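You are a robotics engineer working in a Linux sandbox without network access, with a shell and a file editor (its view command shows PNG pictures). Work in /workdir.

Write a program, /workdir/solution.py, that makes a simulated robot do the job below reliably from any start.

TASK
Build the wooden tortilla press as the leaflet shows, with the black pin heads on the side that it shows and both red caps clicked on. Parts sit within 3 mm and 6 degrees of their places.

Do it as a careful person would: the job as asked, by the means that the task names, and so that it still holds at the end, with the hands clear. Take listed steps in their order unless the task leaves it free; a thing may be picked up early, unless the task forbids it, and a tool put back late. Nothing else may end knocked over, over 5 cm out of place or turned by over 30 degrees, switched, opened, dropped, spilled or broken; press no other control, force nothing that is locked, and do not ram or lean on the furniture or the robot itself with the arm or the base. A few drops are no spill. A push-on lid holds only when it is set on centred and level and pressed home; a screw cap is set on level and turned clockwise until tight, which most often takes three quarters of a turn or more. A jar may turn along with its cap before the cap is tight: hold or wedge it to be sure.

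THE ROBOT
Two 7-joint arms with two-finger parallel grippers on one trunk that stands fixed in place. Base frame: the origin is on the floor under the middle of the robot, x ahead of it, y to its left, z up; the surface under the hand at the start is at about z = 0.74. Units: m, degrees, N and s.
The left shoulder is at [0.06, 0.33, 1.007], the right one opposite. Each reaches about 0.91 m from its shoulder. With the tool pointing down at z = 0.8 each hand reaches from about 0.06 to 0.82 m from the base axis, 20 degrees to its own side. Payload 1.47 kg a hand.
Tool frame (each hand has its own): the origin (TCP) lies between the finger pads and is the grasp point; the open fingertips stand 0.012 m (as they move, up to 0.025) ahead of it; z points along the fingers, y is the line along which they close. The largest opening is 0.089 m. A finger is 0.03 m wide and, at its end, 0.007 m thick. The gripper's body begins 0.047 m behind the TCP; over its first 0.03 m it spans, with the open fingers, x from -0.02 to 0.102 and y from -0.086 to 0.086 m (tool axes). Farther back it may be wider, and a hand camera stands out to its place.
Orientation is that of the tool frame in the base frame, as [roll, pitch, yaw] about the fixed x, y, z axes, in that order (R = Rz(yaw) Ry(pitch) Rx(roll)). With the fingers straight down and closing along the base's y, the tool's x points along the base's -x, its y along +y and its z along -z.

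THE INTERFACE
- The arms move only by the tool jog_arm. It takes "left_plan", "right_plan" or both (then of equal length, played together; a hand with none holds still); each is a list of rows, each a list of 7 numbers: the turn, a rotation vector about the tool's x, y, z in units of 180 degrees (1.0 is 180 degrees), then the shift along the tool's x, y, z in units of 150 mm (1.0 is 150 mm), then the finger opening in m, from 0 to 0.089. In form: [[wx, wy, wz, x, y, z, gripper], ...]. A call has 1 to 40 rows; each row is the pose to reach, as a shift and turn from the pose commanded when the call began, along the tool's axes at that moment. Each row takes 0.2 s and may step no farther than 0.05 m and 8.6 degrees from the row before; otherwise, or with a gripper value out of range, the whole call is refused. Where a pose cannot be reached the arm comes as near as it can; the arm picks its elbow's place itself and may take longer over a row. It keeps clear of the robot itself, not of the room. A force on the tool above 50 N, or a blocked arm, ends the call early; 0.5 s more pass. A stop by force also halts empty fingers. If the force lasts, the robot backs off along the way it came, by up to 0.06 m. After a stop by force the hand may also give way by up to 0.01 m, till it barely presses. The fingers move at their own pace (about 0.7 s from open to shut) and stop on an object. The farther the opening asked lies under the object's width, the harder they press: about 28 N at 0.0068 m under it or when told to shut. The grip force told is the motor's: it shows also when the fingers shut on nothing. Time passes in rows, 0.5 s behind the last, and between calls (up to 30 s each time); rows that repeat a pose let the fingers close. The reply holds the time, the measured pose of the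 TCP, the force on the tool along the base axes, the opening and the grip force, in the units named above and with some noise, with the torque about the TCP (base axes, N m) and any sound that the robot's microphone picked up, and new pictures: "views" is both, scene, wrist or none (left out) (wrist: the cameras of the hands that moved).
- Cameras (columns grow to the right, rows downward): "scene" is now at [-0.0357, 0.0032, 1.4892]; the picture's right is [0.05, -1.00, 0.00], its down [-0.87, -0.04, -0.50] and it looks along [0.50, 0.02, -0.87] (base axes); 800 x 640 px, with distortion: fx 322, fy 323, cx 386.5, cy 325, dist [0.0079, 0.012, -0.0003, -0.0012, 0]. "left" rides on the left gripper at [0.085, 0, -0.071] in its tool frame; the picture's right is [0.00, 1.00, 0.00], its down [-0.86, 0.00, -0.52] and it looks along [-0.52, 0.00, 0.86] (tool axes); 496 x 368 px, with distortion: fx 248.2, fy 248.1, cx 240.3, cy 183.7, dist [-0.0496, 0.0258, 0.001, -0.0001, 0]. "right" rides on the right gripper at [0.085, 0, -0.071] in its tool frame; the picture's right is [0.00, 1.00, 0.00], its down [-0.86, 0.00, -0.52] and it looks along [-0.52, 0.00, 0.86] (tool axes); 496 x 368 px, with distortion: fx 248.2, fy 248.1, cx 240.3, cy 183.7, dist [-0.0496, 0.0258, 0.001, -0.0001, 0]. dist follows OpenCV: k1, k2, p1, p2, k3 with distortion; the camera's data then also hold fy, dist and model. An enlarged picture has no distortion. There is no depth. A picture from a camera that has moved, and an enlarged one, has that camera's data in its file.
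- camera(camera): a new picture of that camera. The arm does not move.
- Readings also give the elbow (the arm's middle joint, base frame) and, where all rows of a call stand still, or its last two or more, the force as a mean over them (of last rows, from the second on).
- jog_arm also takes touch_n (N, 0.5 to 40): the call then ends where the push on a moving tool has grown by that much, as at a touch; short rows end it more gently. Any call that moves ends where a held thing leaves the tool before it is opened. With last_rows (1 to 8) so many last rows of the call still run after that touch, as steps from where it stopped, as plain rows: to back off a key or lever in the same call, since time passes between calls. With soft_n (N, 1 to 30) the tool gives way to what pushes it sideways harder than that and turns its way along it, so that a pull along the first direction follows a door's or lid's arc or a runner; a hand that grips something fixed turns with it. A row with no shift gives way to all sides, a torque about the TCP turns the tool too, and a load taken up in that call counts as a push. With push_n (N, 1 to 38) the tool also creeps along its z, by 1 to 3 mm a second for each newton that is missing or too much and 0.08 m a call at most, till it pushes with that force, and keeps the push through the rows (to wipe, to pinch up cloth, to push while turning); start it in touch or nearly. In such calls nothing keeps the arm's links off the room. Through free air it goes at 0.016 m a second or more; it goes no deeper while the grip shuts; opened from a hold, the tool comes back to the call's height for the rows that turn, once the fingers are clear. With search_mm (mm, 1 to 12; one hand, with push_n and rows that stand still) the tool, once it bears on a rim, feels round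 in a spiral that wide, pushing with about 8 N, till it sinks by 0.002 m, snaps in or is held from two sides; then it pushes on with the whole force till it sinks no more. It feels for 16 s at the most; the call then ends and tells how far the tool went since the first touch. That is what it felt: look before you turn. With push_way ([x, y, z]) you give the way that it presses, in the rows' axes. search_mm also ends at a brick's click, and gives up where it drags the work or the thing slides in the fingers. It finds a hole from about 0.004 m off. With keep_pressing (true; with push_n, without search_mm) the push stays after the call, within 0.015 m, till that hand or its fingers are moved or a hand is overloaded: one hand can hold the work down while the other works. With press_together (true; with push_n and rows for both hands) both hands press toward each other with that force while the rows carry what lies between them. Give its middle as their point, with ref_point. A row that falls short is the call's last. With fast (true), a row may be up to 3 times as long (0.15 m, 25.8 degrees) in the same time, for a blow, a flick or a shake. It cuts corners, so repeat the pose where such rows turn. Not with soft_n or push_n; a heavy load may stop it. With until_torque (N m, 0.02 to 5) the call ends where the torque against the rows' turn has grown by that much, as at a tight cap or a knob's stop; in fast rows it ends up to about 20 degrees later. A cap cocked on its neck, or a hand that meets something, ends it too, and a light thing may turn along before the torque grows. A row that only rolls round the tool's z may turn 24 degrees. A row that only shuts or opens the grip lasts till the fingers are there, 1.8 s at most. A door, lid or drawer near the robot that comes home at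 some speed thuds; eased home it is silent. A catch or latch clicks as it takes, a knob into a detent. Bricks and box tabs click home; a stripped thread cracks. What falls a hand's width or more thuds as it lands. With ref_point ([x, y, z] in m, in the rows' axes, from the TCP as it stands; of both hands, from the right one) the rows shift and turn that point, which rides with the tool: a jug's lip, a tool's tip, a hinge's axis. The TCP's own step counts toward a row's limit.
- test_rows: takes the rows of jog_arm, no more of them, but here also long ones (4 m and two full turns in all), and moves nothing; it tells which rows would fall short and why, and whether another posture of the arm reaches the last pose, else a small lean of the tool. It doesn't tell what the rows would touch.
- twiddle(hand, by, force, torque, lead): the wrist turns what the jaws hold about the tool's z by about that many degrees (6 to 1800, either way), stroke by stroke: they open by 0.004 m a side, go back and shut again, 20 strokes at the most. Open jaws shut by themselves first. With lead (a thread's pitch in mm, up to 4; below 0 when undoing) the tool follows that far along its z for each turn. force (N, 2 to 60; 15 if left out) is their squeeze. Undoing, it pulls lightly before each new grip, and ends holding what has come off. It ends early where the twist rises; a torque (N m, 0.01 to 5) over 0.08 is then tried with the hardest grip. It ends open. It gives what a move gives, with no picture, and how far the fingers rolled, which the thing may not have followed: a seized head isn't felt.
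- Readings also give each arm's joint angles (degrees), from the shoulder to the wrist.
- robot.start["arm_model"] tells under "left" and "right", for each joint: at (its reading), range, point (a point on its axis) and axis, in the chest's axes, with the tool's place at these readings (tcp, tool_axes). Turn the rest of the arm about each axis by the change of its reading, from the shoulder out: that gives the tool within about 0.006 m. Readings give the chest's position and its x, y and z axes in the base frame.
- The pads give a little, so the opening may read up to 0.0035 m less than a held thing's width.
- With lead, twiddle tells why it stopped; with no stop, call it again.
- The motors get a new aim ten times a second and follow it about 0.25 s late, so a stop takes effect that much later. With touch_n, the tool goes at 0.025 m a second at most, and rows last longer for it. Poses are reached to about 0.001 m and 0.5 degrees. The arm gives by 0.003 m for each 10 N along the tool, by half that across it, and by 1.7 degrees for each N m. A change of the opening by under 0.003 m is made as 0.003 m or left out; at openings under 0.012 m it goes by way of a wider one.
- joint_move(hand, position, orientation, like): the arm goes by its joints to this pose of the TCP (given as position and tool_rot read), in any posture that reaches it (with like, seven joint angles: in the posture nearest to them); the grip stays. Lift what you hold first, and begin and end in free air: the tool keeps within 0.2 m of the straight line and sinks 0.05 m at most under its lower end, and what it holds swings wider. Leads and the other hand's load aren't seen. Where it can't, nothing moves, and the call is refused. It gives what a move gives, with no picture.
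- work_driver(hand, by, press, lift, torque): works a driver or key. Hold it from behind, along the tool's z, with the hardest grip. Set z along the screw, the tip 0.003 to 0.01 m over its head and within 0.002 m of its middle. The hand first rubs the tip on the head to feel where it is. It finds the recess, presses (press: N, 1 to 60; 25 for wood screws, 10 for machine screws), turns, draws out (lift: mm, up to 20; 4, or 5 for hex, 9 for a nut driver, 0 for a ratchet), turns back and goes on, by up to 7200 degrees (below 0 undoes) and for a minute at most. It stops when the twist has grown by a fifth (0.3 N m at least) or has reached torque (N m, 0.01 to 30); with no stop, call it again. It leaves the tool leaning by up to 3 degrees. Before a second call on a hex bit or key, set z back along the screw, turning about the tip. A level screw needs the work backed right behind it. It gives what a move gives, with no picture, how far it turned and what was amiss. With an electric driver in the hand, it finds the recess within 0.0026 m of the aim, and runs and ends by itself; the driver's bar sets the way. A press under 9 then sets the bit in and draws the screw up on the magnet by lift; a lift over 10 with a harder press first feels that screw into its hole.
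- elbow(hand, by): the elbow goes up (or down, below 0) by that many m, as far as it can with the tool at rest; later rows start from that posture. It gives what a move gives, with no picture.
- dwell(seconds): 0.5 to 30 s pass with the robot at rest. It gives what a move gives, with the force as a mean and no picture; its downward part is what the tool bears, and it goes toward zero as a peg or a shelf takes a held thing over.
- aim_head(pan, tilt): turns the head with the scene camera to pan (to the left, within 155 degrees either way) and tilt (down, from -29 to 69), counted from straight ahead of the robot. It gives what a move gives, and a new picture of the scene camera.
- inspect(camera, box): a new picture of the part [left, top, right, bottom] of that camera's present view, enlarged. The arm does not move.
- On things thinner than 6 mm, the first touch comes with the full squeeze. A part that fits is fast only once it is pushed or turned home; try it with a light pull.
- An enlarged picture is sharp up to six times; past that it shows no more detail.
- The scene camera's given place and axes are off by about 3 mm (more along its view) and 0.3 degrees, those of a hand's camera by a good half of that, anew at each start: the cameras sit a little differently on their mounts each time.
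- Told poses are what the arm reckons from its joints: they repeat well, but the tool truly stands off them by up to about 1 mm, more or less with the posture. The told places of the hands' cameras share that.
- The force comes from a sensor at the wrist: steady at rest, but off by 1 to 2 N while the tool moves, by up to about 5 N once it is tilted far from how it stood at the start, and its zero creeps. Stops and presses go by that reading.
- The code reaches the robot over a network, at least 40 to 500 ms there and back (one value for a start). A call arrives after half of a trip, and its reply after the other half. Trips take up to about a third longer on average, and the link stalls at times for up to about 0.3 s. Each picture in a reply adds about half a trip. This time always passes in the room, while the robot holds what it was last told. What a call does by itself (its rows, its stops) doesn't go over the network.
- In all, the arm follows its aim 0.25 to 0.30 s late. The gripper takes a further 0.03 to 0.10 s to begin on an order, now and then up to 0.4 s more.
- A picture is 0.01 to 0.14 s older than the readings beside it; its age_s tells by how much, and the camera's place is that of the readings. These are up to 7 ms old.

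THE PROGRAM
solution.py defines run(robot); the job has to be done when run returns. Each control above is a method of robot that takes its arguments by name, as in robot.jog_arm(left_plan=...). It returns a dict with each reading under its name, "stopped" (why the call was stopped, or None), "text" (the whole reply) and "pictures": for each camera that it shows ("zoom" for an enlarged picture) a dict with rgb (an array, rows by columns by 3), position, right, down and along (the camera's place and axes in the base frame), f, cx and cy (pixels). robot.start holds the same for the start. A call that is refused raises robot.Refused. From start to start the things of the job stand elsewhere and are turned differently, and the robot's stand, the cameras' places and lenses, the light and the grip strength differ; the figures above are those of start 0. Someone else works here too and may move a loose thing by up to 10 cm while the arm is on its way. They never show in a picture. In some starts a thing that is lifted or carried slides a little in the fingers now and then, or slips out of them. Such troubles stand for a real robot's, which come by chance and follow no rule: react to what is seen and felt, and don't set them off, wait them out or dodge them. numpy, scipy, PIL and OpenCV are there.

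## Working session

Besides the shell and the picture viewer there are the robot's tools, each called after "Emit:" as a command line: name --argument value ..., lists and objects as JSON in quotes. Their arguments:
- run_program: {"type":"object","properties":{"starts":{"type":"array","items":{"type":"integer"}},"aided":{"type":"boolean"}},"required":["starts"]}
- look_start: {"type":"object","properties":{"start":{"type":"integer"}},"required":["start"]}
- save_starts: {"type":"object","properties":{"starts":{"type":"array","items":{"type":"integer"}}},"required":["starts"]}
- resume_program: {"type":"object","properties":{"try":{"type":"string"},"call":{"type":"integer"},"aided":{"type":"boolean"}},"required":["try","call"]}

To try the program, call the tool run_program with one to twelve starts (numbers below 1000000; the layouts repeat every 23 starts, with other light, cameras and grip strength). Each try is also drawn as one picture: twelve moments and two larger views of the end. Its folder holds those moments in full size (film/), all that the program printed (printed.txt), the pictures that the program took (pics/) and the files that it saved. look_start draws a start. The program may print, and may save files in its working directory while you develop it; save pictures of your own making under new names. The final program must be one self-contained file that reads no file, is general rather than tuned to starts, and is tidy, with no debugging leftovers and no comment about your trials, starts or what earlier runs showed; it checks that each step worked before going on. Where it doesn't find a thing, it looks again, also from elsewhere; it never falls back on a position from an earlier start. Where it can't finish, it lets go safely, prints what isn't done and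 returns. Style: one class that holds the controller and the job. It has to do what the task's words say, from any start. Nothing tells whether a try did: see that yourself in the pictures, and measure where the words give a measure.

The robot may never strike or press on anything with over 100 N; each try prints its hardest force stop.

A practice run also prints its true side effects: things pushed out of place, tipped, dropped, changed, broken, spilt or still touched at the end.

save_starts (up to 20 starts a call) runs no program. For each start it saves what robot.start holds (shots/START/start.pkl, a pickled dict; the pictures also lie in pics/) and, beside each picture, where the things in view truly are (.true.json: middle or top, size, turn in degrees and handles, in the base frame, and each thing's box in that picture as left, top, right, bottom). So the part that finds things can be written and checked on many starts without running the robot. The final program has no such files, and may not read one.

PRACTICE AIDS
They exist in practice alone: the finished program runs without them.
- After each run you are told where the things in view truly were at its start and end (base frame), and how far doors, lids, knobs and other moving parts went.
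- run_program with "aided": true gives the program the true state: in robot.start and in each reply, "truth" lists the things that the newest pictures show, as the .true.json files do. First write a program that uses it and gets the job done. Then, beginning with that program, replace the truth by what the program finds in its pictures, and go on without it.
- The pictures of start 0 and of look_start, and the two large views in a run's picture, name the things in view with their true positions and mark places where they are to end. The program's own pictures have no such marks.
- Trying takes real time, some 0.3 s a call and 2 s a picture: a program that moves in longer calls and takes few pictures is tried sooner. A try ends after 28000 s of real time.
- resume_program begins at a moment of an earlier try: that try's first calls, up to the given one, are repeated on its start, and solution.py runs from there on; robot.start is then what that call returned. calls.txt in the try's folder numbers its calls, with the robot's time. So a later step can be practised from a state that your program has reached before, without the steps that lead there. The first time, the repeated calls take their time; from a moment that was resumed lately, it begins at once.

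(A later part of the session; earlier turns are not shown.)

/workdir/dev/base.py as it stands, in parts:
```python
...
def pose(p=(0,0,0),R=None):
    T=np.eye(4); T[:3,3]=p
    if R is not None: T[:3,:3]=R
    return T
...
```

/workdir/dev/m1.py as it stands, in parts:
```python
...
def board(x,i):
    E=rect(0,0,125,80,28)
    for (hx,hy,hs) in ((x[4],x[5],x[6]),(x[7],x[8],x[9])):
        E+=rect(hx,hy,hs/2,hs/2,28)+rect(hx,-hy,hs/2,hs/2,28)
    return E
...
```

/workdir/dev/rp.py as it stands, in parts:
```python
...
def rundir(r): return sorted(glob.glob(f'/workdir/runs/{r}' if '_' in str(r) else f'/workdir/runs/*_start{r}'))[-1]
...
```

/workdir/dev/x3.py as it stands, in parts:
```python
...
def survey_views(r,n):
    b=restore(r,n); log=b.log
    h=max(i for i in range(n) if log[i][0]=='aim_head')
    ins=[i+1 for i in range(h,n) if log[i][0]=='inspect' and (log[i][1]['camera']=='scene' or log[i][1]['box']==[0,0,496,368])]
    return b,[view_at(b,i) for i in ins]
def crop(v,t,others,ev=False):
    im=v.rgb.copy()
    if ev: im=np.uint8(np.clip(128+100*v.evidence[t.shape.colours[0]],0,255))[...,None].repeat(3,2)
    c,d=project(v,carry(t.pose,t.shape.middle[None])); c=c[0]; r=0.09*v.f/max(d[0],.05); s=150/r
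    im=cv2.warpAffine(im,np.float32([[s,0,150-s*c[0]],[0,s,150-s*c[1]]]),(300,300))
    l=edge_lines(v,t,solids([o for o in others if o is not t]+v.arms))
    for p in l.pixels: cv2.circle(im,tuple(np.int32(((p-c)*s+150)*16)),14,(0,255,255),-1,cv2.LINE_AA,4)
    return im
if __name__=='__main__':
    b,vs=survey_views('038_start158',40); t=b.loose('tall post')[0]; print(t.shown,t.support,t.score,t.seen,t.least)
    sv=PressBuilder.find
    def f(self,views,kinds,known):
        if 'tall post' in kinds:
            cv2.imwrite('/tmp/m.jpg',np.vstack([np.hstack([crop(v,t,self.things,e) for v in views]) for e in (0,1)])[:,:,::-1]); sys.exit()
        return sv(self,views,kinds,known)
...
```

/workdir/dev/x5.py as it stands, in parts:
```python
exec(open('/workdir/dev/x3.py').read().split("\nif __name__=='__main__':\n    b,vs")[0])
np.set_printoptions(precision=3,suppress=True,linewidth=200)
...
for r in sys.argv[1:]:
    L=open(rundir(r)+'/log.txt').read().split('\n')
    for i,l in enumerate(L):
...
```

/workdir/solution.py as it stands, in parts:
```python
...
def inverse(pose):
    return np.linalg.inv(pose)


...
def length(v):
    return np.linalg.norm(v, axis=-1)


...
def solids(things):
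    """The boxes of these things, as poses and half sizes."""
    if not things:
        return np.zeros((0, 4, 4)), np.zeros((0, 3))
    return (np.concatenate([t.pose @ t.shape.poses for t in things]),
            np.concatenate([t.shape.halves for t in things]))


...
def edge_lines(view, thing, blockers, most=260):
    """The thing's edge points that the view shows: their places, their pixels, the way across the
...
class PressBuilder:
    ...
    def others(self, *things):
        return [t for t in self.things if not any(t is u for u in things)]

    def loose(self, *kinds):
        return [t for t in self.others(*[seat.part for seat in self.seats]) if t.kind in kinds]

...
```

Emit:
run_program --starts '[141,142,143,145]' --aided true

```text
start 141: the program ran to its end; ended at 1078 s after 355 calls; force stops 0; side effects: none; picture: runs/041_start141/film.png
truly, at the start (base frame, m): press board middle [0.57, -0.052, 0.754], turned -106.0 degrees; short hinge post middle [0.617, -0.515, 0.776], turned 32.0 degrees; short hinge post middle [0.464, -0.315, 0.776], turned 83.0 degrees; tall lever post middle [0.726, -0.338, 0.789], turned 133.0 degrees; tall lever post middle [0.748, -0.005, 0.789], turned 174.0 degrees; painted press lid middle [0.486, 0.179, 0.762], turned 79.0 degrees; press lever middle [0.612, 0.345, 0.752], turned -84.0 degrees; steel pin middle [0.563, -0.342, 0.756], turned 170.0 degrees; steel pin middle [0.622, -0.352, 0.756], turned 170.0 degrees; red end cap middle [0.39, -0.084, 0.749], turned 158.0 degrees; red end cap middle [0.41, -0.225, 0.749], turned -18.0 degrees; pin rest middle [0.594, -0.343, 0.748], turned -100.0 degrees; parts block middle [0.58, -0.22, 0.753], turned -90.0 degrees
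truly, at the end (base frame, m): press board middle [0.57, -0.052, 0.754], turned -106.0 degrees; short hinge post middle [0.659, -0.103, 0.78], turned 74.0 degrees; short hinge post middle [0.673, -0.055, 0.78], turned -107.0 degrees; tall lever post middle [0.48, -0.001, 0.793], turned -106.0 degrees; tall lever post middle [0.467, -0.048, 0.793], turned -106.0 degrees; painted press lid middle [0.589, -0.04, 0.806], turned -108.0 degrees; press lever middle [0.612, 0.345, 0.752], turned -84.0 degrees; steel pin middle [0.563, -0.342, 0.756], turned 170.0 degrees; steel pin middle [0.622, -0.352, 0.756], turned 170.0 degrees; red end cap middle [0.39, -0.084, 0.749], turned 158.0 degrees; red end cap middle [0.41, -0.225, 0.749], turned -18.0 degrees
Test drop: short post
Setback: the short post slipped out of the fingers.
Test drop: tall post
Setback: the tall post slipped out of the fingers.
Test drop: tall post
Setback: the tall post slipped out of the fingers.
Test drop: lid
Setback: the lid slipped out of the fingers.
Setback: no hand gets at the lid.
Setback: the lid is not where it was.
Setback: no hand gets at the lid.
Setback: no lid is to be seen.
Setback: no hand gets at the lid.
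Setback: no hand gets at the lid.
Not done: lid of step 3, pin of step 4, cap of step 5, lever of step 6, pin of step 7, cap of step 8

start 142: the program ran to its end; ended at 1251 s after 507 calls; force stops 0; side effects: none; picture: runs/041_start142/film.png
truly, at the start (base frame, m): press board middle [0.713, -0.046, 0.754], turned 89.0 degrees; short hinge post middle [0.518, 0.027, 0.776], turned -52.0 degrees; short hinge post middle [0.615, 0.344, 0.776], turned 100.0 degrees; tall lever post middle [0.843, 0.311, 0.789], turned -53.0 degrees; tall lever post middle [0.456, 0.122, 0.789], turned -55.0 degrees; painted press lid middle [0.777, -0.299, 0.762], turned -62.0 degrees; press lever middle [0.69, -0.499, 0.752], turned 85.0 degrees; steel pin middle [0.716, 0.273, 0.756], turned 16.0 degrees; steel pin middle [0.658, 0.257, 0.756], turned 16.0 degrees; red end cap middle [0.834, 0.191, 0.749], turned 28.0 degrees; red end cap middle [0.476, 0.345, 0.749], turned 36.0 degrees; leaflet middle [0.305, -0.168, 0.873], turned 89.0 degrees; parts block middle [0.67, 0.12, 0.753], turned 90.0 degrees; pin rest middle [0.688, 0.261, 0.748], turned 105.0 degrees
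truly, at the end (base frame, m): press board middle [0.712, -0.041, 0.754], turned 86.0 degrees; short hinge post middle [0.611, -0.059, 0.78], turned 86.0 degrees; short hinge post middle [0.614, -0.01, 0.78], turned -94.0 degrees; tall lever post middle [0.813, -0.023, 0.793], turned -94.0 degrees; tall lever post middle [0.81, -0.072, 0.793], turned -94.0 degrees; painted press lid middle [0.695, -0.041, 0.79], turned 86.0 degrees; press lever middle [0.698, -0.04, 0.824], turned 86.0 degrees; steel pin middle [0.612, -0.032, 0.799], turned -4.0 degrees; steel pin middle [0.809, 0.087, 0.748], turned 0.0 degrees; red end cap middle [0.834, 0.191, 0.749], turned 28.0 degrees; red end cap middle [0.609, -0.079, 0.799], turned 176.0 degrees; leaflet middle [0.305, -0.168, 0.873], turned 89.0 degrees
Test drop: short post
Setback: the short post slipped out of the fingers.
Setback: the tall post slipped out of the fingers.
Test drop: tall post
Setback: the tall post slipped out of the fingers.
Test drop: lid
Setback: the lid slipped out of the fingers.
Setback: the lid slipped out of the fingers.
Setback: the lever slipped out of the fingers.
Test drop: pin
Setback: the pin slipped out of the fingers.
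Setback: no hand gets at the pin.
Setback: no hand gets at the pin.
Setback: no hand gets at the pin.
Setback: no hand gets at the pin.
Not done: pin of step 7, cap of step 8

start 143: the program ran to its end; ended at 1401 s after 577 calls; force stops 0; side effects: none; picture: runs/041_start143/film.png
truly, at the start (base frame, m): press board middle [0.698, 0.026, 0.754], turned 82.0 degrees; short hinge post middle [0.593, 0.309, 0.776], turned 92.0 degrees; short hinge post middle [0.594, 0.476, 0.776], turned 6.0 degrees; tall lever post middle [0.709, 0.154, 0.789], turned 62.0 degrees; tall lever post middle [0.839, 0.207, 0.789], turned 179.0 degrees; painted press lid middle [0.677, -0.169, 0.762], turned 92.0 degrees; press lever middle [0.764, -0.431, 0.752], turned 161.0 degrees; steel pin middle [0.709, 0.376, 0.756], turned 1.0 degrees; steel pin middle [0.649, 0.375, 0.756], turned 1.0 degrees; red end cap middle [0.738, 0.455, 0.749], turned -118.0 degrees; red end cap middle [0.527, 0.057, 0.749], turned 101.0 degrees
truly, at the end (base frame, m): press board middle [0.69, 0.026, 0.754], turned 82.0 degrees; short hinge post middle [0.587, 0.017, 0.78], turned -98.0 degrees; short hinge post middle [0.595, 0.065, 0.78], turned -98.0 degrees; tall lever post middle [0.792, 0.036, 0.793], turned -98.0 degrees; tall lever post middle [0.785, -0.012, 0.793], turned 82.0 degrees; painted press lid middle [0.673, 0.029, 0.79], turned 82.0 degrees; press lever middle [0.675, 0.028, 0.824], turned 82.0 degrees; steel pin middle [0.824, 0.091, 0.771], turned -41.0 degrees; steel pin middle [0.592, 0.045, 0.799], turned -9.0 degrees; red end cap middle [0.738, 0.455, 0.749], turned -118.0 degrees; red end cap middle [0.585, -0.001, 0.799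], turned -9.0 degrees
Test drop: tall post
Setback: the tall post slipped out of the fingers.
Setback: the cap slipped out of the fingers.
Setback: the tall post slipped out of the fingers.
Setback: the lever slipped out of the fingers.
Test drop: pin
Setback: the pin slipped out of the fingers.
Setback: no hand gets at the pin.
Setback: no hand gets at the pin.
Setback: no hand gets at the pin.
Setback: no hand gets at the pin.
Not done: pin of step 7, cap of step 8

start 145: the program ran to its end; ended at 956 s after 420 calls; force stops 0; side effects: none; picture: runs/041_start145/film.png
truly, at the start (base frame, m): press board middle [0.416, 0.094, 0.754], turned -82.0 degrees; short hinge post middle [0.31, -0.198, 0.776], turned 69.0 degrees; short hinge post middle [0.619, -0.272, 0.776], turned -60.0 degrees; tall lever post middle [0.515, -0.304, 0.789], turned -3.0 degrees; tall lever post middle [0.443, -0.121, 0.789], turned -92.0 degrees; painted press lid middle [0.509, 0.373, 0.762], turned -121.0 degrees; press lever middle [0.301, 0.485, 0.752], turned 8.0 degrees; steel pin middle [0.47, -0.202, 0.756], turned 177.0 degrees; steel pin middle [0.53, -0.205, 0.756], turned 177.0 degrees; red end cap middle [0.659, -0.026, 0.749], turned 90.0 degrees; red end cap middle [0.321, -0.336, 0.749], turned 75.0 degrees; pin rest middle [0.5, -0.199, 0.748], turned -93.0 degrees; parts block middle [0.43, -0.07, 0.753], turned -90.0 degrees; leaflet middle [0.789, 0.014, 0.873], turned -90.0 degrees
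truly, at the end (base frame, m): press board middle [0.416, 0.093, 0.754], turned -82.0 degrees; short hinge post middle [0.519, 0.083, 0.78], turned 98.0 degrees; short hinge post middle [0.512, 0.131, 0.78], turned -83.0 degrees; tall lever post middle [0.314, 0.104, 0.793], turned -82.0 degrees; tall lever post middle [0.321, 0.055, 0.793], turned -82.0 degrees; painted press lid middle [0.435, 0.095, 0.79], turned -82.0 degrees; press lever middle [0.431, 0.095, 0.824], turned -82.0 degrees; steel pin middle [0.343, -0.031, 0.772], turned -147.0 degrees; steel pin middle [0.516, 0.104, 0.799], turned -173.0 degrees; red end cap middle [0.659, -0.026, 0.749], turned 90.0 degrees; red end cap middle [0.51, 0.15, 0.799], turned 7.0 degrees
Test drop: short post
Setback: the short post slipped out of the fingers.
Test drop: tall post
Setback: the tall post slipped out of the fingers.
Test drop: tall post
Setback: the tall post slipped out of the fingers.
Test drop: pin
Setback: the pin slipped out of the fingers.
Setback: no hand gets at the pin.
Setback: no hand gets at the pin.
Setback: no hand gets at the pin.
Setback: no hand gets at the pin.
Not done: pin of step 7, cap of step 8
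```

```bash
cd /workdir/dev; export OMP_NUM_THREADS=1 OPENBLAS_NUM_THREADS=1; for s in 141 142 143 145; do grep -h DROP ../runs/041_start$s/log.txt | tr '\n' ';'; echo; done; cat > x6.py <<'E'
exec(open('/workdir/dev/x3.py').read().split("\nif __name__=='__main__':\n    b,vs")[0])
np.set_printoptions(precision=3,suppress=True,linewidth=200)
rows=[]
for a in sys.argv[1:]:
    r,kind=a.split(':')
    L=open(rundir(r)+'/log.txt').read().split('\n')
    n=[int(l.split()[0]) for l in L if 'no hand gets' in l][0]
    b,vs=survey_views(r,n); t=b.loose(kind)[0]
    loc=inverse(b.board.pose)@t.pose
    print(r,n,b.tag,t.pose[:3,3],t.pose[:3,2],'board frame',loc[:3,3],loc[:3,2],loc[:3,0],round(t.support,2))
    vs=sorted(vs[1:],key=lambda v:-len(edge_lines(v,t,solids(b.others(t)+v.arms),9999).points)*v.f/length(v.pose[:3,3]-t.pose[:3,3]))[:2]
    rows.append(np.hstack([crop(v,t,b.things) for v in vs]))
rows+=[rows[0]*0]*(len(rows)%2)
cv2.imwrite('/tmp/m.jpg',np.vstack([np.hstack(rows[i:i+2]) for i in range(0,len(rows),2)])[:,:,::-1])
E
python x6.py 041_start141:lid 041_start142:pin 041_start143:pin 041_start145:pin; sed -n 308,333p ../solution.py
```

```text
55 DROP short post [0.095 0.009 0.136];125 DROP tall post [-0.081  0.019  0.139];179 DROP tall post [-0.047 -0.036  0.135];233 DROP lid [0.002 0.008 0.169];
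56 DROP short post [ 0.092 -0.052  0.126];178 DROP tall post [-0.075  0.041  0.138];249 DROP lid [-0.001  0.038  0.162];447 DROP pin [-0.07  -0.166  0.104];
102 DROP tall post [-0.088 -0.016  0.136];517 DROP pin [-0.1   -0.111  0.125];
29 DROP short post [ 0.145 -0.077  0.113];111 DROP tall post [-0.066 -0.021  0.149];165 DROP tall post [-0.097 -0.028  0.137];360 DROP pin [-0.092 -0.118  0.121];
041_start141 254 plan [ 0.451 -0.65   0.858] [ 0.459 -0.805  0.377] board frame [ 0.052 -0.608  0.118] [ 0.665 -0.645  0.377] [ 0.672  0.295 -0.679] 0.67
041_start142 465 plan [0.812 0.115 0.75 ] [-0.12  -0.993 -0.012] board frame [-0.089 -0.164  0.01 ] [ 0.052  0.999 -0.016] [-0.004 -0.016 -1.   ] 0.67
041_start143 535 plan [0.82  0.117 0.758] [ 0.051 -0.888  0.457] board frame [-0.117 -0.11   0.018] [-0.178  0.875  0.45 ] [-0.093  0.441 -0.893] 0.68
041_start145 378 plan [ 0.341 -0.062  0.771] [-0.008  1.    -0.014] board frame [-0.094 -0.144  0.032] [ 0.128  0.992 -0.019] [-0.006 -0.018 -1.   ] 0.61


# ---------------------------------------------------------------- grips and seats (given in mm)

def grip_set(closing, width, patch, down, angles, bounds, cost=0.0):
    """Tool poses in a part's frame, leaning by the angles from the way down. The pads cover as
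    much of the patch as they can while their corners stay within bounds(approach)."""
    patch = np.array(list(itertools.product(*[spread(*r, 1.5) for r in patch])))
    offsets = np.array(list(itertools.product(np.arange(-22, 22.5), [0], np.arange(-32, 12.5))))
    corners = np.array(list(itertools.product((-15, 15), [0], (-12, 25))))
    poses, costs = [], []
    for angle, flip in itertools.product(angles, (1, -1)):
        base = frame(patch.mean(0), flip * closing, turn(closing, angle)[:3, :3] @ down)
        low, high = np.array(bounds(base[:3, 2]), float).T
        reach = carry(base, offsets[:, None] + corners)
        allowed = offsets[((reach >= low) & (reach <= high)).all((1, 2))]
        local = carry(inverse(base), patch) - allowed[:, None]
        inside = np.minimum(15 - np.abs(local[..., 0]), 18.5 - np.abs(local[..., 2] - 6.5))
        cover = np.clip(inside / 4, 0, 1).mean(1) - 1e-3 * length(allowed + [0, 0, 6.5])
        if cover.max() > 0.06:
            poses.append(base @ shift(*allowed[cover.argmax()]))
            poses[-1][:3, 3] *= MM
            costs.append(cost + 2 * (1 - cover.max()))
    return Record(poses=np.array(poses), costs=np.array(costs), width=width * MM)
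```

View /tmp/m.jpg

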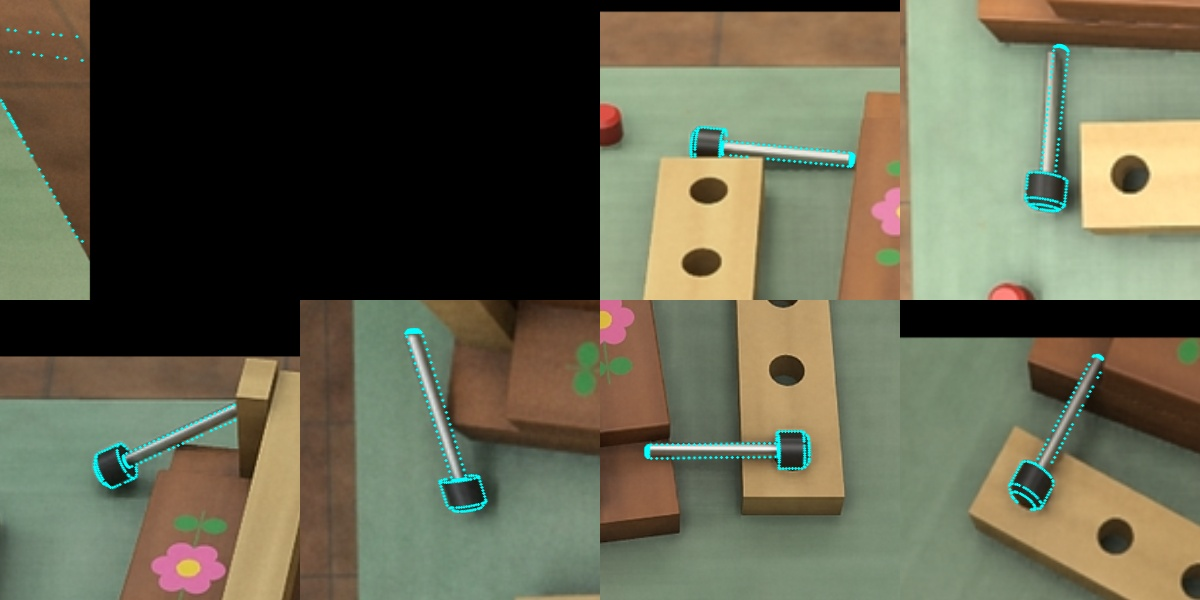

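```bash
cd /workdir/dev; wc -l geo.py grips.py sight.py motion.py vision.py plan.py job.py; cat vision.py
```

```text
   307 geo.py
   151 grips.py
   295 sight.py
   356 motion.py
   484 vision.py
   196 plan.py
   355 job.py
  2144 total

    def shoot(self, camera, points=None, margin=0.02):
        """A view of the points with a margin round them, or of all that the camera sees."""
        lens = self.lenses[camera]
        size = np.array(lens["rgb"].shape[1::-1])
        low, high = 0 * size, size
        if points is not None:
            whole = Record(pose=self.camera_pose(lens), f=lens["f"],
                           centre=[lens["cx"], lens["cy"]])
            if camera in HANDS:
                whole.pose = self.tool(camera) @ self.mounts[camera]
            pixels, depths = project(whole, points)
            reach = margin * lens["f"] / np.maximum(depths, 0.06)[:, None]
            low = np.clip((pixels - reach).min(0), 0, 0.8 * size)
            high = np.clip((pixels + reach).max(0), low + 0.2 * size, size)
        reply = self.robot.inspect(camera=camera, box=[int(edge) for edge in (*low, *high)])
        return self.make_view(camera, reply["pictures"]["zoom"])

    def make_view(self, camera, picture):
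        pose = self.camera_pose(picture) @ self.camera_errors[camera]
        view = Record(camera=camera, pose=pose, f=picture["f"], rgb=picture["rgb"],
                      centre=np.array([picture["cx"], picture["cy"]]),
                      light=np.log(picture["rgb"].astype(np.float32) + 16),
                      arms=[self.body(hand) for hand in HANDS])
        levels = cv2.GaussianBlur(view.rgb.astype(np.float32), (0, 0), 1.0)
        if camera not in self.table_tints:
            x, y, _ = np.moveaxis(on_plane(view, pixel_grid(view), TABLE), -1, 0)
            tint = tints(unburn(levels[(x > 0.25) & (x < 0.85) & (np.abs(y) < 0.6)]))
            dim, middling = np.percentile(tint[:, 2], [25, 35])
            tint = tint[(tint[:, 2] > min(dim, 5.3)) & (tint[:, 2] < max(middling, 5.55))]
            greenest = tint[:, 0] < np.percentile(tint[:, 0], 15) + 0.09
            self.table_tints[camera] = np.median(tint[greenest], 0)
        view.says = np.tensordot(EVIDENCE, colour_shares(levels, self.table_tints[camera]), 1)
        return view

    def calibrate(self, view):
        """Learns how a hand's camera sits on its mount from where it shows the open fingers."""
        hand = view.camera
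        tool = view.pose @ inverse(self.mounts[hand] @ self.camera_errors[hand])
        fingers = Record(kind="open fingers", shape=SHAPES["open fingers"], pose=tool.copy())
        view.arms = []
        fit_edges([view], [freedom([fingers], tool, 2, 0.01)], [], self.random)
        if fingers.support > 0.35:
            self.camera_errors[hand] = (inverse(tool @ self.mounts[hand]) @ tool
                                        @ inverse(fingers.pose) @ view.pose)
        return fingers.support > 0.35

    def find_table(self, view):
        green = cv2.morphologyEx(np.uint8(view.says[GREEN] > 0.5), cv2.MORPH_OPEN, np.ones((7, 7)))
        _, labels, stats, _ = cv2.connectedComponentsWithStats(green)
        sizes = stats[:, cv2.CC_STAT_AREA] * (np.arange(len(stats)) > 0)
        points = on_plane(view, pixel_grid(view)[(sizes > 0.25 * sizes.max())[labels]], TABLE)
        middle, size, angle = cv2.minAreaRect(points[:, :2].astype(np.float32))
        pose = shift(*middle, TABLE) @ turn(Z, angle)
        self.table = Record(pose=pose, half=np.array(size) / 2,
                            sides=np.array([points[:, 1].min(), points[:, 1].max()]))

    def inside_table(self, points):
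        """How far points lie within the table's edges."""
        local = carry(inverse(self.table.pose), points)
        return (self.table.half - np.abs(local[..., :2])).min(-1)

    # ------------------------------------------------------------ finding things

    def weigh(self, view):
        """What each pixel says for or against a new thing of each colour."""
        view.evidence = np.where(view.open, view.says, np.minimum(view.says, 0))
        view.evidence[:, ~view.on_table] *= 0.15

    def ground(self, points):
        """The height of the table, or of what is known to be on it, under these points."""
        cells = np.clip(np.rint((points[..., :2] + 1.2) / 0.004).astype(int), 0, 599)
        return self.heights[cells[..., 1], cells[..., 0]]

    def traces(self, views, shape, heights):
        """Places at these heights where the views show a shape's colour still unexplained."""
        places = [np.zeros((0, 3))]
        for view in views:
            pixels = np.argwhere(view.evidence[shape.colours[0]] * view.on_table > 0.4)[:, ::-1]
            if len(pixels):
                places.append(on_plane(view, self.random.choice(pixels, 500),
                                       self.random.choice(heights, 500)))
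        return np.vstack(places)

    def settle(self, kind, lie, spots, bare=False):
        """Poses of a thing that lies a certain way at spots (x, y, turn), on what is there."""
        shape = SHAPES[kind]
        poses = frame(spots * [1, 1, 0], np.stack([-np.sin(spots[:, 2]), np.cos(spots[:, 2]),
                                                   0 * spots[:, 2]], -1), Z)
        under = carry(lie, shape.skin[shape.normal @ lie[2, :3] < -0.8])
        under = under[::len(under) // 40 + 1]
        points = carry(poses, under)
        ground = np.full(points.shape[:2], TABLE) if bare else self.ground(points)
        middle = carry(lie, shape.middle[None])[0]
        slopes = SLOPES if kind in GRIPS and not bare else SLOPES[:1]
        rises = (ground[:, None] - under[:, 2] - slopes @ (under - middle)[:, :2].T).max(2)
        best = (rises + 2 * MM * slopes.any(1)).argmin(1)
        poses[:, 2, 3] = rises[np.arange(len(best)), best]
        tilts = np.tile(np.eye(4), (len(best), 1, 1))
        tilts[:, :3, :3] = Rotation.from_rotvec(slopes[best] @ np.array([-Y, X])).as_matrix()
        return poses @ shift(*middle) @ tilts @ shift(*-middle) @ lie

    def guesses(self, views, kind, lie):
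        """The likeliest few poses for a thing of this kind that lies this way."""
        shape = SHAPES[kind]
        size = shape.halves.max()
        count = 5 if kind == "leaflet" else 3
        anchor = carry(lie, shape.poses[0, None, :3, 3])[0]
        low = carry(lie, shape.skin)[:, 2].min()
        spots = self.traces(views, shape, TABLE + anchor[2] - low + np.array([0, 0, 0.025]))
        if not len(spots):
            return []
        spin = 0 if kind == "cap" and abs(lie[2, 2]) > 0.9 else 1.5
        spots[:, 2] = self.random.uniform(0, 4.2 * spin, len(spots))
        for scale in (0.3, 0.2, 0.12, 0.07, 0.04, 0):
            poses = self.settle(kind, lie, spots)
            scores = colour_match(views, shape, poses, 150 if scale < 0.1 else 60)[0]
            scores[self.inside_table(spots) < -0.005] = -np.inf
            best = []
            while len(best) < 2 * count and scores.max() > -np.inf:
                best.append(scores.argmax())
                apart = spots - spots[best[-1]]
                scores[(length(apart[:, :2]) < 0.5 * size) & (np.cos(apart[:, 2]) > 0.85)] = -np.inf
            steps = self.random.standard_normal((len(best), 70, 3)) * [size, size, spin] * scale
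            steps[:, 0] = 0
            spots = (spots[best][:, None] + steps).reshape(-1, 3)
        return [Record(kind=kind, shape=shape, pose=poses[k]) for k in best[:count]]

    def slanting(self, views, kind):
        """The likeliest few poses for a part that has fallen against something, at any slant."""
        shape = SHAPES[kind]
        size = shape.halves.max()
        hull = np.vstack([points[::len(points) // 60 + 1] for points in (shape.skin, shape.edge)])
        spots = self.traces(views * 2, shape, TABLE + np.linspace(0.01, 0.1, 10))
        if not len(spots):
            return []
        turns = Rotation.from_quat(self.random.standard_normal((len(spots), 4))).as_matrix()
        for scale in (0.35, 0.25, 0.18, 0.12, 0.08, 0.05, 0):
            poses = frame(spots, turns[..., 1], turns[..., 2]) @ shift(*-shape.middle)
            points = carry(poses, hull)
            poses[:, 2, 3] += (self.ground(points) - points[..., 2]).max(1)
            scores = colour_match(views, shape, poses, 150 if scale < 0.1 else 60)[0]
            best = []
            while len(best) < 14 and scores.max() > -np.inf:
                best.append(scores.argmax())
                alike = (turns * turns[best[-1]]).sum((1, 2)) > 2.6
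                scores[alike & (length((spots - spots[best[-1]])[:, :2]) < 0.5 * size)] = -np.inf
            steps = self.random.standard_normal((len(best), 60, 6)) * scale
            steps[:, 0] = 0
            spots = (spots[best][:, None] + size * steps[..., :3]).reshape(-1, 3)
            spins = Rotation.from_rotvec(1.3 * steps[..., 3:].reshape(-1, 3)).as_matrix()
            turns = spins @ np.repeat(turns[best], 60, 0)
        return [Record(kind=kind, shape=shape, pose=poses[k]) for k in best[:8]]

    def lying_freedom(self, thing, mm, degrees, tilt=0.4):
        """A thing on the table can slide and turn; one that leans can tilt a good deal, too."""
        middle = carry(thing.pose, thing.shape.middle[None])[0]
        up = thing.pose[2, :3]
        if np.abs(up).max() < 0.998 and not (thing.kind in ("pin", "cap") and abs(up[2]) < 0.05):
            tilt = min(mm, 2.5)
        risen = carry(thing.pose, thing.shape.edge)[:, 2].min() - TABLE
        return freedom([thing], shift(*middle), (mm, mm, min(2 * tilt, 3)), (tilt, tilt, degrees),
                       risen * (risen < 3 * MM and thing.kind not in ("pin", "leaflet")))

    def rate(self, views, things):
        for thing in things:
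            score, seen = colour_match(views, thing.shape, thing.pose[None], 999)
            thing.score, thing.seen = score[0], seen[0]
        return sorted((t for t in things if t.score > 0.15 * t.seen), key=lambda t: -t.score)

    def adopt(self, views, thing):
        """Takes a thing into the picture of the table."""
        self.things.append(thing)
        for view in views:
            paint(view, [thing], 2.5 * MM)
            self.weigh(view)
        if thing.kind != "leaflet":
            for points in corners(*solids([thing])):
                top = points[:, 2].max() - (5 * MM if thing.kind == "rest" else 0)
                cells = cv2.convexHull(np.rint((points[:, :2] + 1.2) / 0.004).astype(np.int32))
                foot = cv2.fillConvexPoly(np.zeros(self.heights.shape, np.float32), cells, top)
                self.heights = np.maximum(self.heights, cv2.erode(foot, np.ones((3, 3))))

    def fit_freely(self, views, thing):
        for mm, degrees in ((6, 5), (2, 2)):
            middle = shift(*carry(thing.pose, thing.shape.middle[None])[0])
            fit_edges(views, [freedom([thing], middle, mm, degrees)], self.things, self.random)
        return thing

    def leanings(self, views, thing):
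        """Poses that fit much better than a part's poor one, should it lean on something."""
        best = thing
        for angle in (0, 90, 180, 270) * 2 * (thing.kind in LEANING_KINDS):
            if best.support > 0.62:
                break
            trial = turned(best, best.pose[:3, np.abs(best.pose[2, :3]).argmax()], angle)
            best = max(best, self.fit_freely(views, trial), key=lambda t: t.support)
        return [best] if best.support > thing.support + 0.12 else []

    def fallen(self, views, kind):
        """Parts of this kind that fit at some slant; the best are also tried end for end."""
        found = [self.fit_freely(views, t) for t in self.rate(views, self.slanting(views, kind))]
        body = SHAPES[kind].poses[0]
        for best, axis in itertools.product(sorted(found, key=lambda t: t.support)[-2:], (X, Z)):
            pose = best.pose @ body @ turn(axis, 180) @ inverse(body)
            found.append(self.fit_freely(views, Record(kind=kind, shape=best.shape, pose=pose)))
        return found

    def find(self, views, kinds, known):
        """Finds things of these kinds, the clearest first, and returns the kinds that are left.
        What is known from before is preferred where the pictures still bear it out."""
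        kinds = list(kinds)
        while kinds:
            found = self.rate(views, [guess for kind in sorted(set(kinds)) for lie in LIES[kind]
                                      for guess in self.guesses(views, kind, lie)])[:9]
            found += [turned(best, Z, angle) for best in found[:1] for angle in (90, 180, 270)]
            familiar = [turned(thing, Z, 0) for thing in known if thing.kind in kinds]
            found = self.rate(views, found + familiar)
            found = [t for t in found if t.score > 0.45 * found[0].score]
            for thing in found:
                size = thing.shape.halves.max()
                for mm in (25, 6) if thing.kind == "leaflet" else (3 + 30 * size,):
                    fit_edges(views, [self.lying_freedom(thing, mm, min(12, 1 + 0.25 / size))],
                              self.things, self.random)

            def merit(t):
                return (t.score * t.support ** 1.5 * (5 + t.pose[2, 2])
                        * (1.2 if any(t is f for f in familiar) else 1))

            fit = 0
            for best in sorted(self.rate(views, found), key=merit)[-1:]:
                leaning = self.leanings(views, best)
                found, fit = found + leaning, max(t.support for t in [best, *leaning])
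            if fit < 0.65:
                found += [t for kind in sorted(LEANING_KINDS & set(kinds))
                          for t in self.fallen(views, kind) if t.support > max(fit + 0.12, 0.5)]
            found = [t for t in self.rate(views, found)
                     if t.support > (0.45 if t.kind == "leaflet" else 0.3)]
            if not found:
                break
            thing = max(found, key=merit)
            self.adopt(views, thing)
            kinds.remove(thing.kind)
        return kinds

    def review_seats(self, views):
        """Measures the press and checks which seats of the latest steps are really filled."""
        due = next((k for k, step in enumerate(self.steps) if not all(s.part for s in step)), None)
        latest = self.steps[-1:] if due is None else self.steps[max(due - 1, 0):due + 1]
        hoped = [seat for seat in latest[-1] if not seat.part and seat.kind not in ("lid", "lever")]
        if self.seated():
            self.measure_press(views, 5, 2)
        if self.tried:
            for seat in hoped:
                seat.part = Record(kind=seat.kind, shape=SHAPES[seat.kind])
            self.measure_press(views, 1, 0.5)
        for seat in [seat for step in latest for seat in step if seat.part]:
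            part = seat.part
            self.rate(views, [part])
            self.note("review", seat.kind, part.shown, round(part.support, 2), round(part.score / (part.seen + 1), 2))
            if any(seat is s for s in hoped):
                there = part.shown > 30 and part.support > 0.4 and part.score > 0.4 * part.seen
            else:
                there = part.shown < 30 or part.support > 0.25
            if not there:
                seat.part, seat.clicked, seat.seen = None, False, seat.pose

    def explain(self, views, known=()):
        """Works out afresh what is where, and returns the kinds that are not to be seen. The first
        view is the wide one, which serves only for the leaflet."""
        self.things, self.heights = [], np.full((600, 600), TABLE)
        for view in views:
            pixels = pixel_grid(view)
            view.ways = np.float32(rays(view, pixels))
            view.depth = np.full(pixels.shape[:2], np.inf)
            view.on_table = self.inside_table(on_plane(view, pixels, TABLE)) > 0.004
            view.open = np.ones(view.says.shape, bool)
            paint(view, view.arms, 0)
            self.weigh(view)
        missing = self.find(views, ["leaflet"], known)
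        views = views[1:]
        missing += self.find(views, ["board"], known)
        if "board" not in missing:
            board = self.things[-1]
            if self.board and board.pose[:3, 0] @ self.board.pose[:3, 0] < 0:
                board.pose = board.pose @ turn(Z, 180)
            self.board = board
            self.review_seats(views)
            for seat in self.seated():
                self.adopt(views, seat.part)
        held = [part for part in self.load.values() if part]
        placed = [thing.kind for thing in self.seated() + held]
        for kinds in map(list, LOOSE_THINGS):
            for kind in placed:
                if kind in kinds:
                    kinds.remove(kind)
            in_rest = [Record(kind="pin", shape=SHAPES["pin"], pose=rest.pose @ place)
                       for rest in self.loose("rest") for place in GROOVES]
            missing += self.find(views, kinds, [*known, *in_rest])
        self.things += held
        return missing

    def align(self, scenes, close_views):
        """Learns the scene camera's error from the hands' views of the same things."""
        before = scenes[0].pose
        rest = self.loose("leaflet")
        things = self.others(*rest)
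        together = freedom(things + scenes, self.board.pose, (7, 7, 0.1), (0.01, 0.01, 0.4))
        fit_edges(close_views, [together], rest, self.random)
        fit_edges(scenes[1:] + close_views, [self.lying_freedom(t, 2, 2, 0.2) for t in things]
                  + [freedom(scenes, scenes[0].pose, 3, 0.3)]
                  + [freedom([v], v.pose, 0.5, 0.15) for v in close_views], rest, self.random)
        self.camera_errors["scene"] = self.camera_errors["scene"] @ inverse(before) @ scenes[0].pose

    def overlook(self, x, y):
        """A list with a hand's view down on this place; empty where neither hand gets one."""
        target, sights = np.array([x, y, TABLE]), [(a, 0, -1) for a in (0, 0.2, 0.4, 0.7, -0.3)]
        for hand in HANDS if y > self.board.pose[1, 3] else HANDS[::-1]:
            if not self.load[hand] and self.viewpoint(hand, target, sights, (0.36, 0.3)):
                if hand not in self.calibrated:
                    pads = carry(self.tool(hand), np.array([(15, -53, 11), (-15, 53, -20)]) * MM)
                    if self.calibrate(self.shoot(hand, pads, 0.008)):
                        self.calibrated.add(hand)
                view = self.shoot(hand)
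                self.need(self.park(hand), "the arm found no way back")
                return [view]
        return []

    def survey(self):
        """Finds everything, with the scene camera and from above with the hands' cameras."""
        known = self.others(*[seat.part for seat in self.seats], *self.load.values())
        for tilt in (53, 45, 62):
            self.take_in(self.robot.aim_head(pan=0, tilt=tilt))
            self.lenses["scene"] = self.state["pictures"]["scene"]
            scenes = [self.shoot("scene")]
            self.find_table(scenes[0])
            x, y = self.table.pose[:2, 3]
            for side in (0.58, -0.58):
                half = [(x + a, y + b, TABLE) for a in (-0.33, 0.33) for b in (0, side)]
                scenes.append(self.shoot("scene", np.array(half), 0.03))
            if not {"board", "leaflet"} & set(self.explain(scenes, known)):
                break
        else:
            raise RuntimeError("the board or the leaflet is not to be seen")
        middle = self.board.pose[:2, 3] + bool(known) * self.random.uniform(-0.06, 0.06, 2)
        views = self.overlook(*middle + [0, 0.25]) + self.overlook(*middle - [0, 0.25])
        if "scene" not in self.calibrated:
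            self.align(scenes, views)
            self.calibrated.add("scene")
        views, self.surprises = views + self.surprises, []
        places = [(x + a, y + b) for b in (0.12, -0.12, 0.42, -0.42) for a in (-0.17, 0.17)]
        crowd = np.median([thing.pose[1, 3] for thing in self.things])
        places.sort(key=lambda place: abs(place[1] - crowd))
        while (missing := self.explain(scenes + views, known)) and places:
            views += self.overlook(*places.pop(0)) + self.overlook(*places.pop(0))
        self.need(not {"board", "leaflet"} & set(missing), "the board or the leaflet is lost")
        if not self.seated():
            # The leaflet has the pin heads on the side where the pins are laid out.
            pins = [t.pose[:3, 3] for t in self.loose("pin", "rest")]
            if pins and carry(inverse(self.board.pose), np.array(pins))[:, 1].mean() > 0:
                self.board.pose = self.board.pose @ turn(Z, 180)

    # ------------------------------------------------------------ measuring at close range

    def seated(self):
        return [seat for seat in self.seats if seat.part]

    def others(self, *things):
        return [t for t in self.things if not any(t is u for u in things)]

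    def loose(self, *kinds):
        return [t for t in self.others(*[seat.part for seat in self.seats]) if t.kind in kinds]

    def move_press(self, pose):
        self.board.pose = pose
        for seat in self.seated():
            seat.part.pose = pose @ seat.pose

    def measure_press(self, views, mm, degrees, doubtful=()):
        """Fits the board with the parts in it. These have a little play, the doubtful ones more.
        Returns the share of the press's edge points that was found, and their number."""
        parts, plays = [self.board], []
        for seat in self.seated():
            seat.part.pose = self.board.pose @ seat.pose
            play = (2, 2) if any(seat is s for s in doubtful) else PLAY[seat.kind]
            plays.append(freedom([seat.part], seat.part.pose, *play))
            parts.append(seat.part)
        whole = freedom(parts, self.board.pose, (mm, mm, 0.7), (0.12, 0.12, degrees),
                        self.board.pose[2, 3] - TABLE)
        fit_edges(views, [whole, *plays], self.others(*parts), self.random)
        for seat in self.seated():
            seat.seen = inverse(self.board.pose) @ seat.part.pose
        self.move_press(self.board.pose)
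        shown = sum(part.shown for part in parts)
        return sum(part.support * part.shown for part in parts) / max(shown, 1), shown

    def grip_freedom(self, hand, part, mm, degrees):
        """A held part can slide and turn between the pads, but stays flat against them."""
        pads = self.tool(hand) @ shift(0, 0, 15 * MM)
        return freedom([part], pads, (mm, 0.6, mm), (0.25, degrees, 0.25))

    def holds_as_meant(self, hand, part):
        """Whether the fingers have shut on the part at the place that they were meant to."""
        part.pose = self.tool(hand) @ part.in_hand
        view = self.shoot(hand, corners(*solids([part])).reshape(-1, 3), 0.012)
        fit_edges([view], [self.grip_freedom(hand, part, 3, 4)], self.others(part), self.random)
        self.note("grip", part.kind, round(part.support, 2), round(part.least, 2), part.shown)
        return part.shown < 30 or part.least > 0.33

    def measure_load(self, hand):
        """Finds how the part sits in the fingers; it may have slid down or turned there."""
        part, tool = self.load[hand], self.tool(hand)
        sinking = unit(tool[:3, 1] * tool[2, 1] - Z)
        near = [(0, 0.6, 0.6, 0), (0, 3, 4, 0.08), (0, 7, 10, 0.14)]
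        far = [(slide * MM, 5, 12, 0.16) for slide in (9, 18, 27, 36)]
        fits = []
        for guesses in (near, far):
            start = tool @ part.in_hand
            box = corners(start @ part.shape.poses, part.shape.halves).reshape(-1, 3)
            view = self.shoot(hand, np.vstack([box, box + guesses[-1][0] * sinking]), 0.012)
            for slide, mm, degrees, handicap in guesses:
                part.pose = shift(*slide * sinking) @ start
                fit_edges([view], [self.grip_freedom(hand, part, mm, degrees)], [], self.random)
                usual = fits[0].shown if fits else part.shown
                merit = (part.support - 0.3) * min(part.shown / max(usual, 20), 1.2) - handicap
                fits.append(Record(merit=merit, pose=part.pose, shown=part.shown))
            best = max(fits, key=lambda fit: fit.merit)
            if best.merit > 0.25:
                break
        if best.merit > 0:
            part.in_hand = inverse(tool) @ best.pose
        part.pose = tool @ part.in_hand
        self.note("load", part.kind, [round(f.merit, 2) for f in fits], between(inverse(part.grip), part.in_hand))

    def look_at_seat(self, hand, seat, mm, degrees, doubtful=()):
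        """Measures the press round a seat with the camera of the hand that works there; False if
        the picture shows that it isn't where it was."""
        pose = self.board.pose @ seat.pose
        whole = seat.kind in ("lid", "lever")
        near = carry(pose, np.array([(0, 0, 24 * MM if "post" in seat.kind else 0)]))
        view = self.shoot(hand, None if whole else near, 0.055)
        before = self.board.pose
        support, shown = self.measure_press([view], mm, degrees, doubtful)
        self.note("press", round(support, 2), between(before, self.board.pose), [(t.kind[:3], t.shown, round(t.support, 2)) for t in [self.board] + [s.part for s in self.seated()] if t.shown])
        if support * min(shown / 20, 1) < 0.3:
            self.move_press(before)
        return support > 0.3 or shown < 30

    def off_centre(self, cap):
        """Looks down on a cap and its pin: how far they stand from the middle, toward the cap."""
        pin = cap.guides[0]
        middle = carry(self.board.pose, pin.joint[None])
        sights = [a * self.board.pose[:3, 0] - Z for a in (0, 0.25, -0.25, 0.5, -0.5, 0.8, -0.8)]
        hands = HANDS if middle[0, 1] > 0 else HANDS[::-1]
        hand = next((h for h in hands if self.viewpoint(h, middle[0], sights, (0.22, 0.28))), None)
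        self.need(hand, "no hand gets a view of the pin")
        self.measure_press([self.shoot(hand, middle, 0.11)], 3, 1, doubtful=self.seats)
        self.note("press", "centre", [(t.shown, round(t.support, 2)) for t in (self.board, pin.part, cap.part)], [round((s.seen - s.pose)[1, 3] * 1e3, 1) for s in (pin, cap)])
        self.need(self.park(hand), "the arm found no way back")
        self.need(min(t.support for t in (self.board, pin.part, cap.part)) > 0.3,
                  "the pin and its cap are not seen in their places")
        return (sum((seat.seen - seat.pose)[1, 3] for seat in (pin, cap)) - CAP_GAP) / 2

    def look_at_part(self, hand, part, mm):
        """Measures a loose part from close by; False if it turns out to lie another way."""
        view = self.shoot(hand, corners(*solids([part])).reshape(-1, 3), 0.012 + 3 * mm * MM)
        degrees = 0.01 if part.kind == "cap" and abs(part.pose[2, 2]) > 0.7 else mm
        ways = [turned(part, Z, 0)]
        if part.kind == "cap":
            ways.append(turned(part, Z if degrees == mm else X, 180))
            degrees *= 3
        if part.kind == "lever":
            ways.append(turned(part, part.pose[:3, 0], -90 if on_its_side(part) else 90))
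            ways[-1].pose[2, 3] += -3 * MM if on_its_side(part) else 3 * MM
        for way in ways:
            play = self.lying_freedom(way, mm, degrees)
            fit_edges([view], [play], self.others(part), self.random)
        best = ways[-1] if ways[-1].support > ways[0].support + 0.05 else ways[0]
        self.note("part", part.kind, [round(w.support, 2) for w in ways], round(best.least, 2), best.shown, between(part.pose, best.pose))
        if best.shown < 10 or best.support < 0.4 or best.least < 0.33:
            self.surprises, self.things = [view], self.others(part)
            raise RuntimeError(f"the {part.kind} is not where it was")
        part.pose = best.pose
        return best is ways[0]
```

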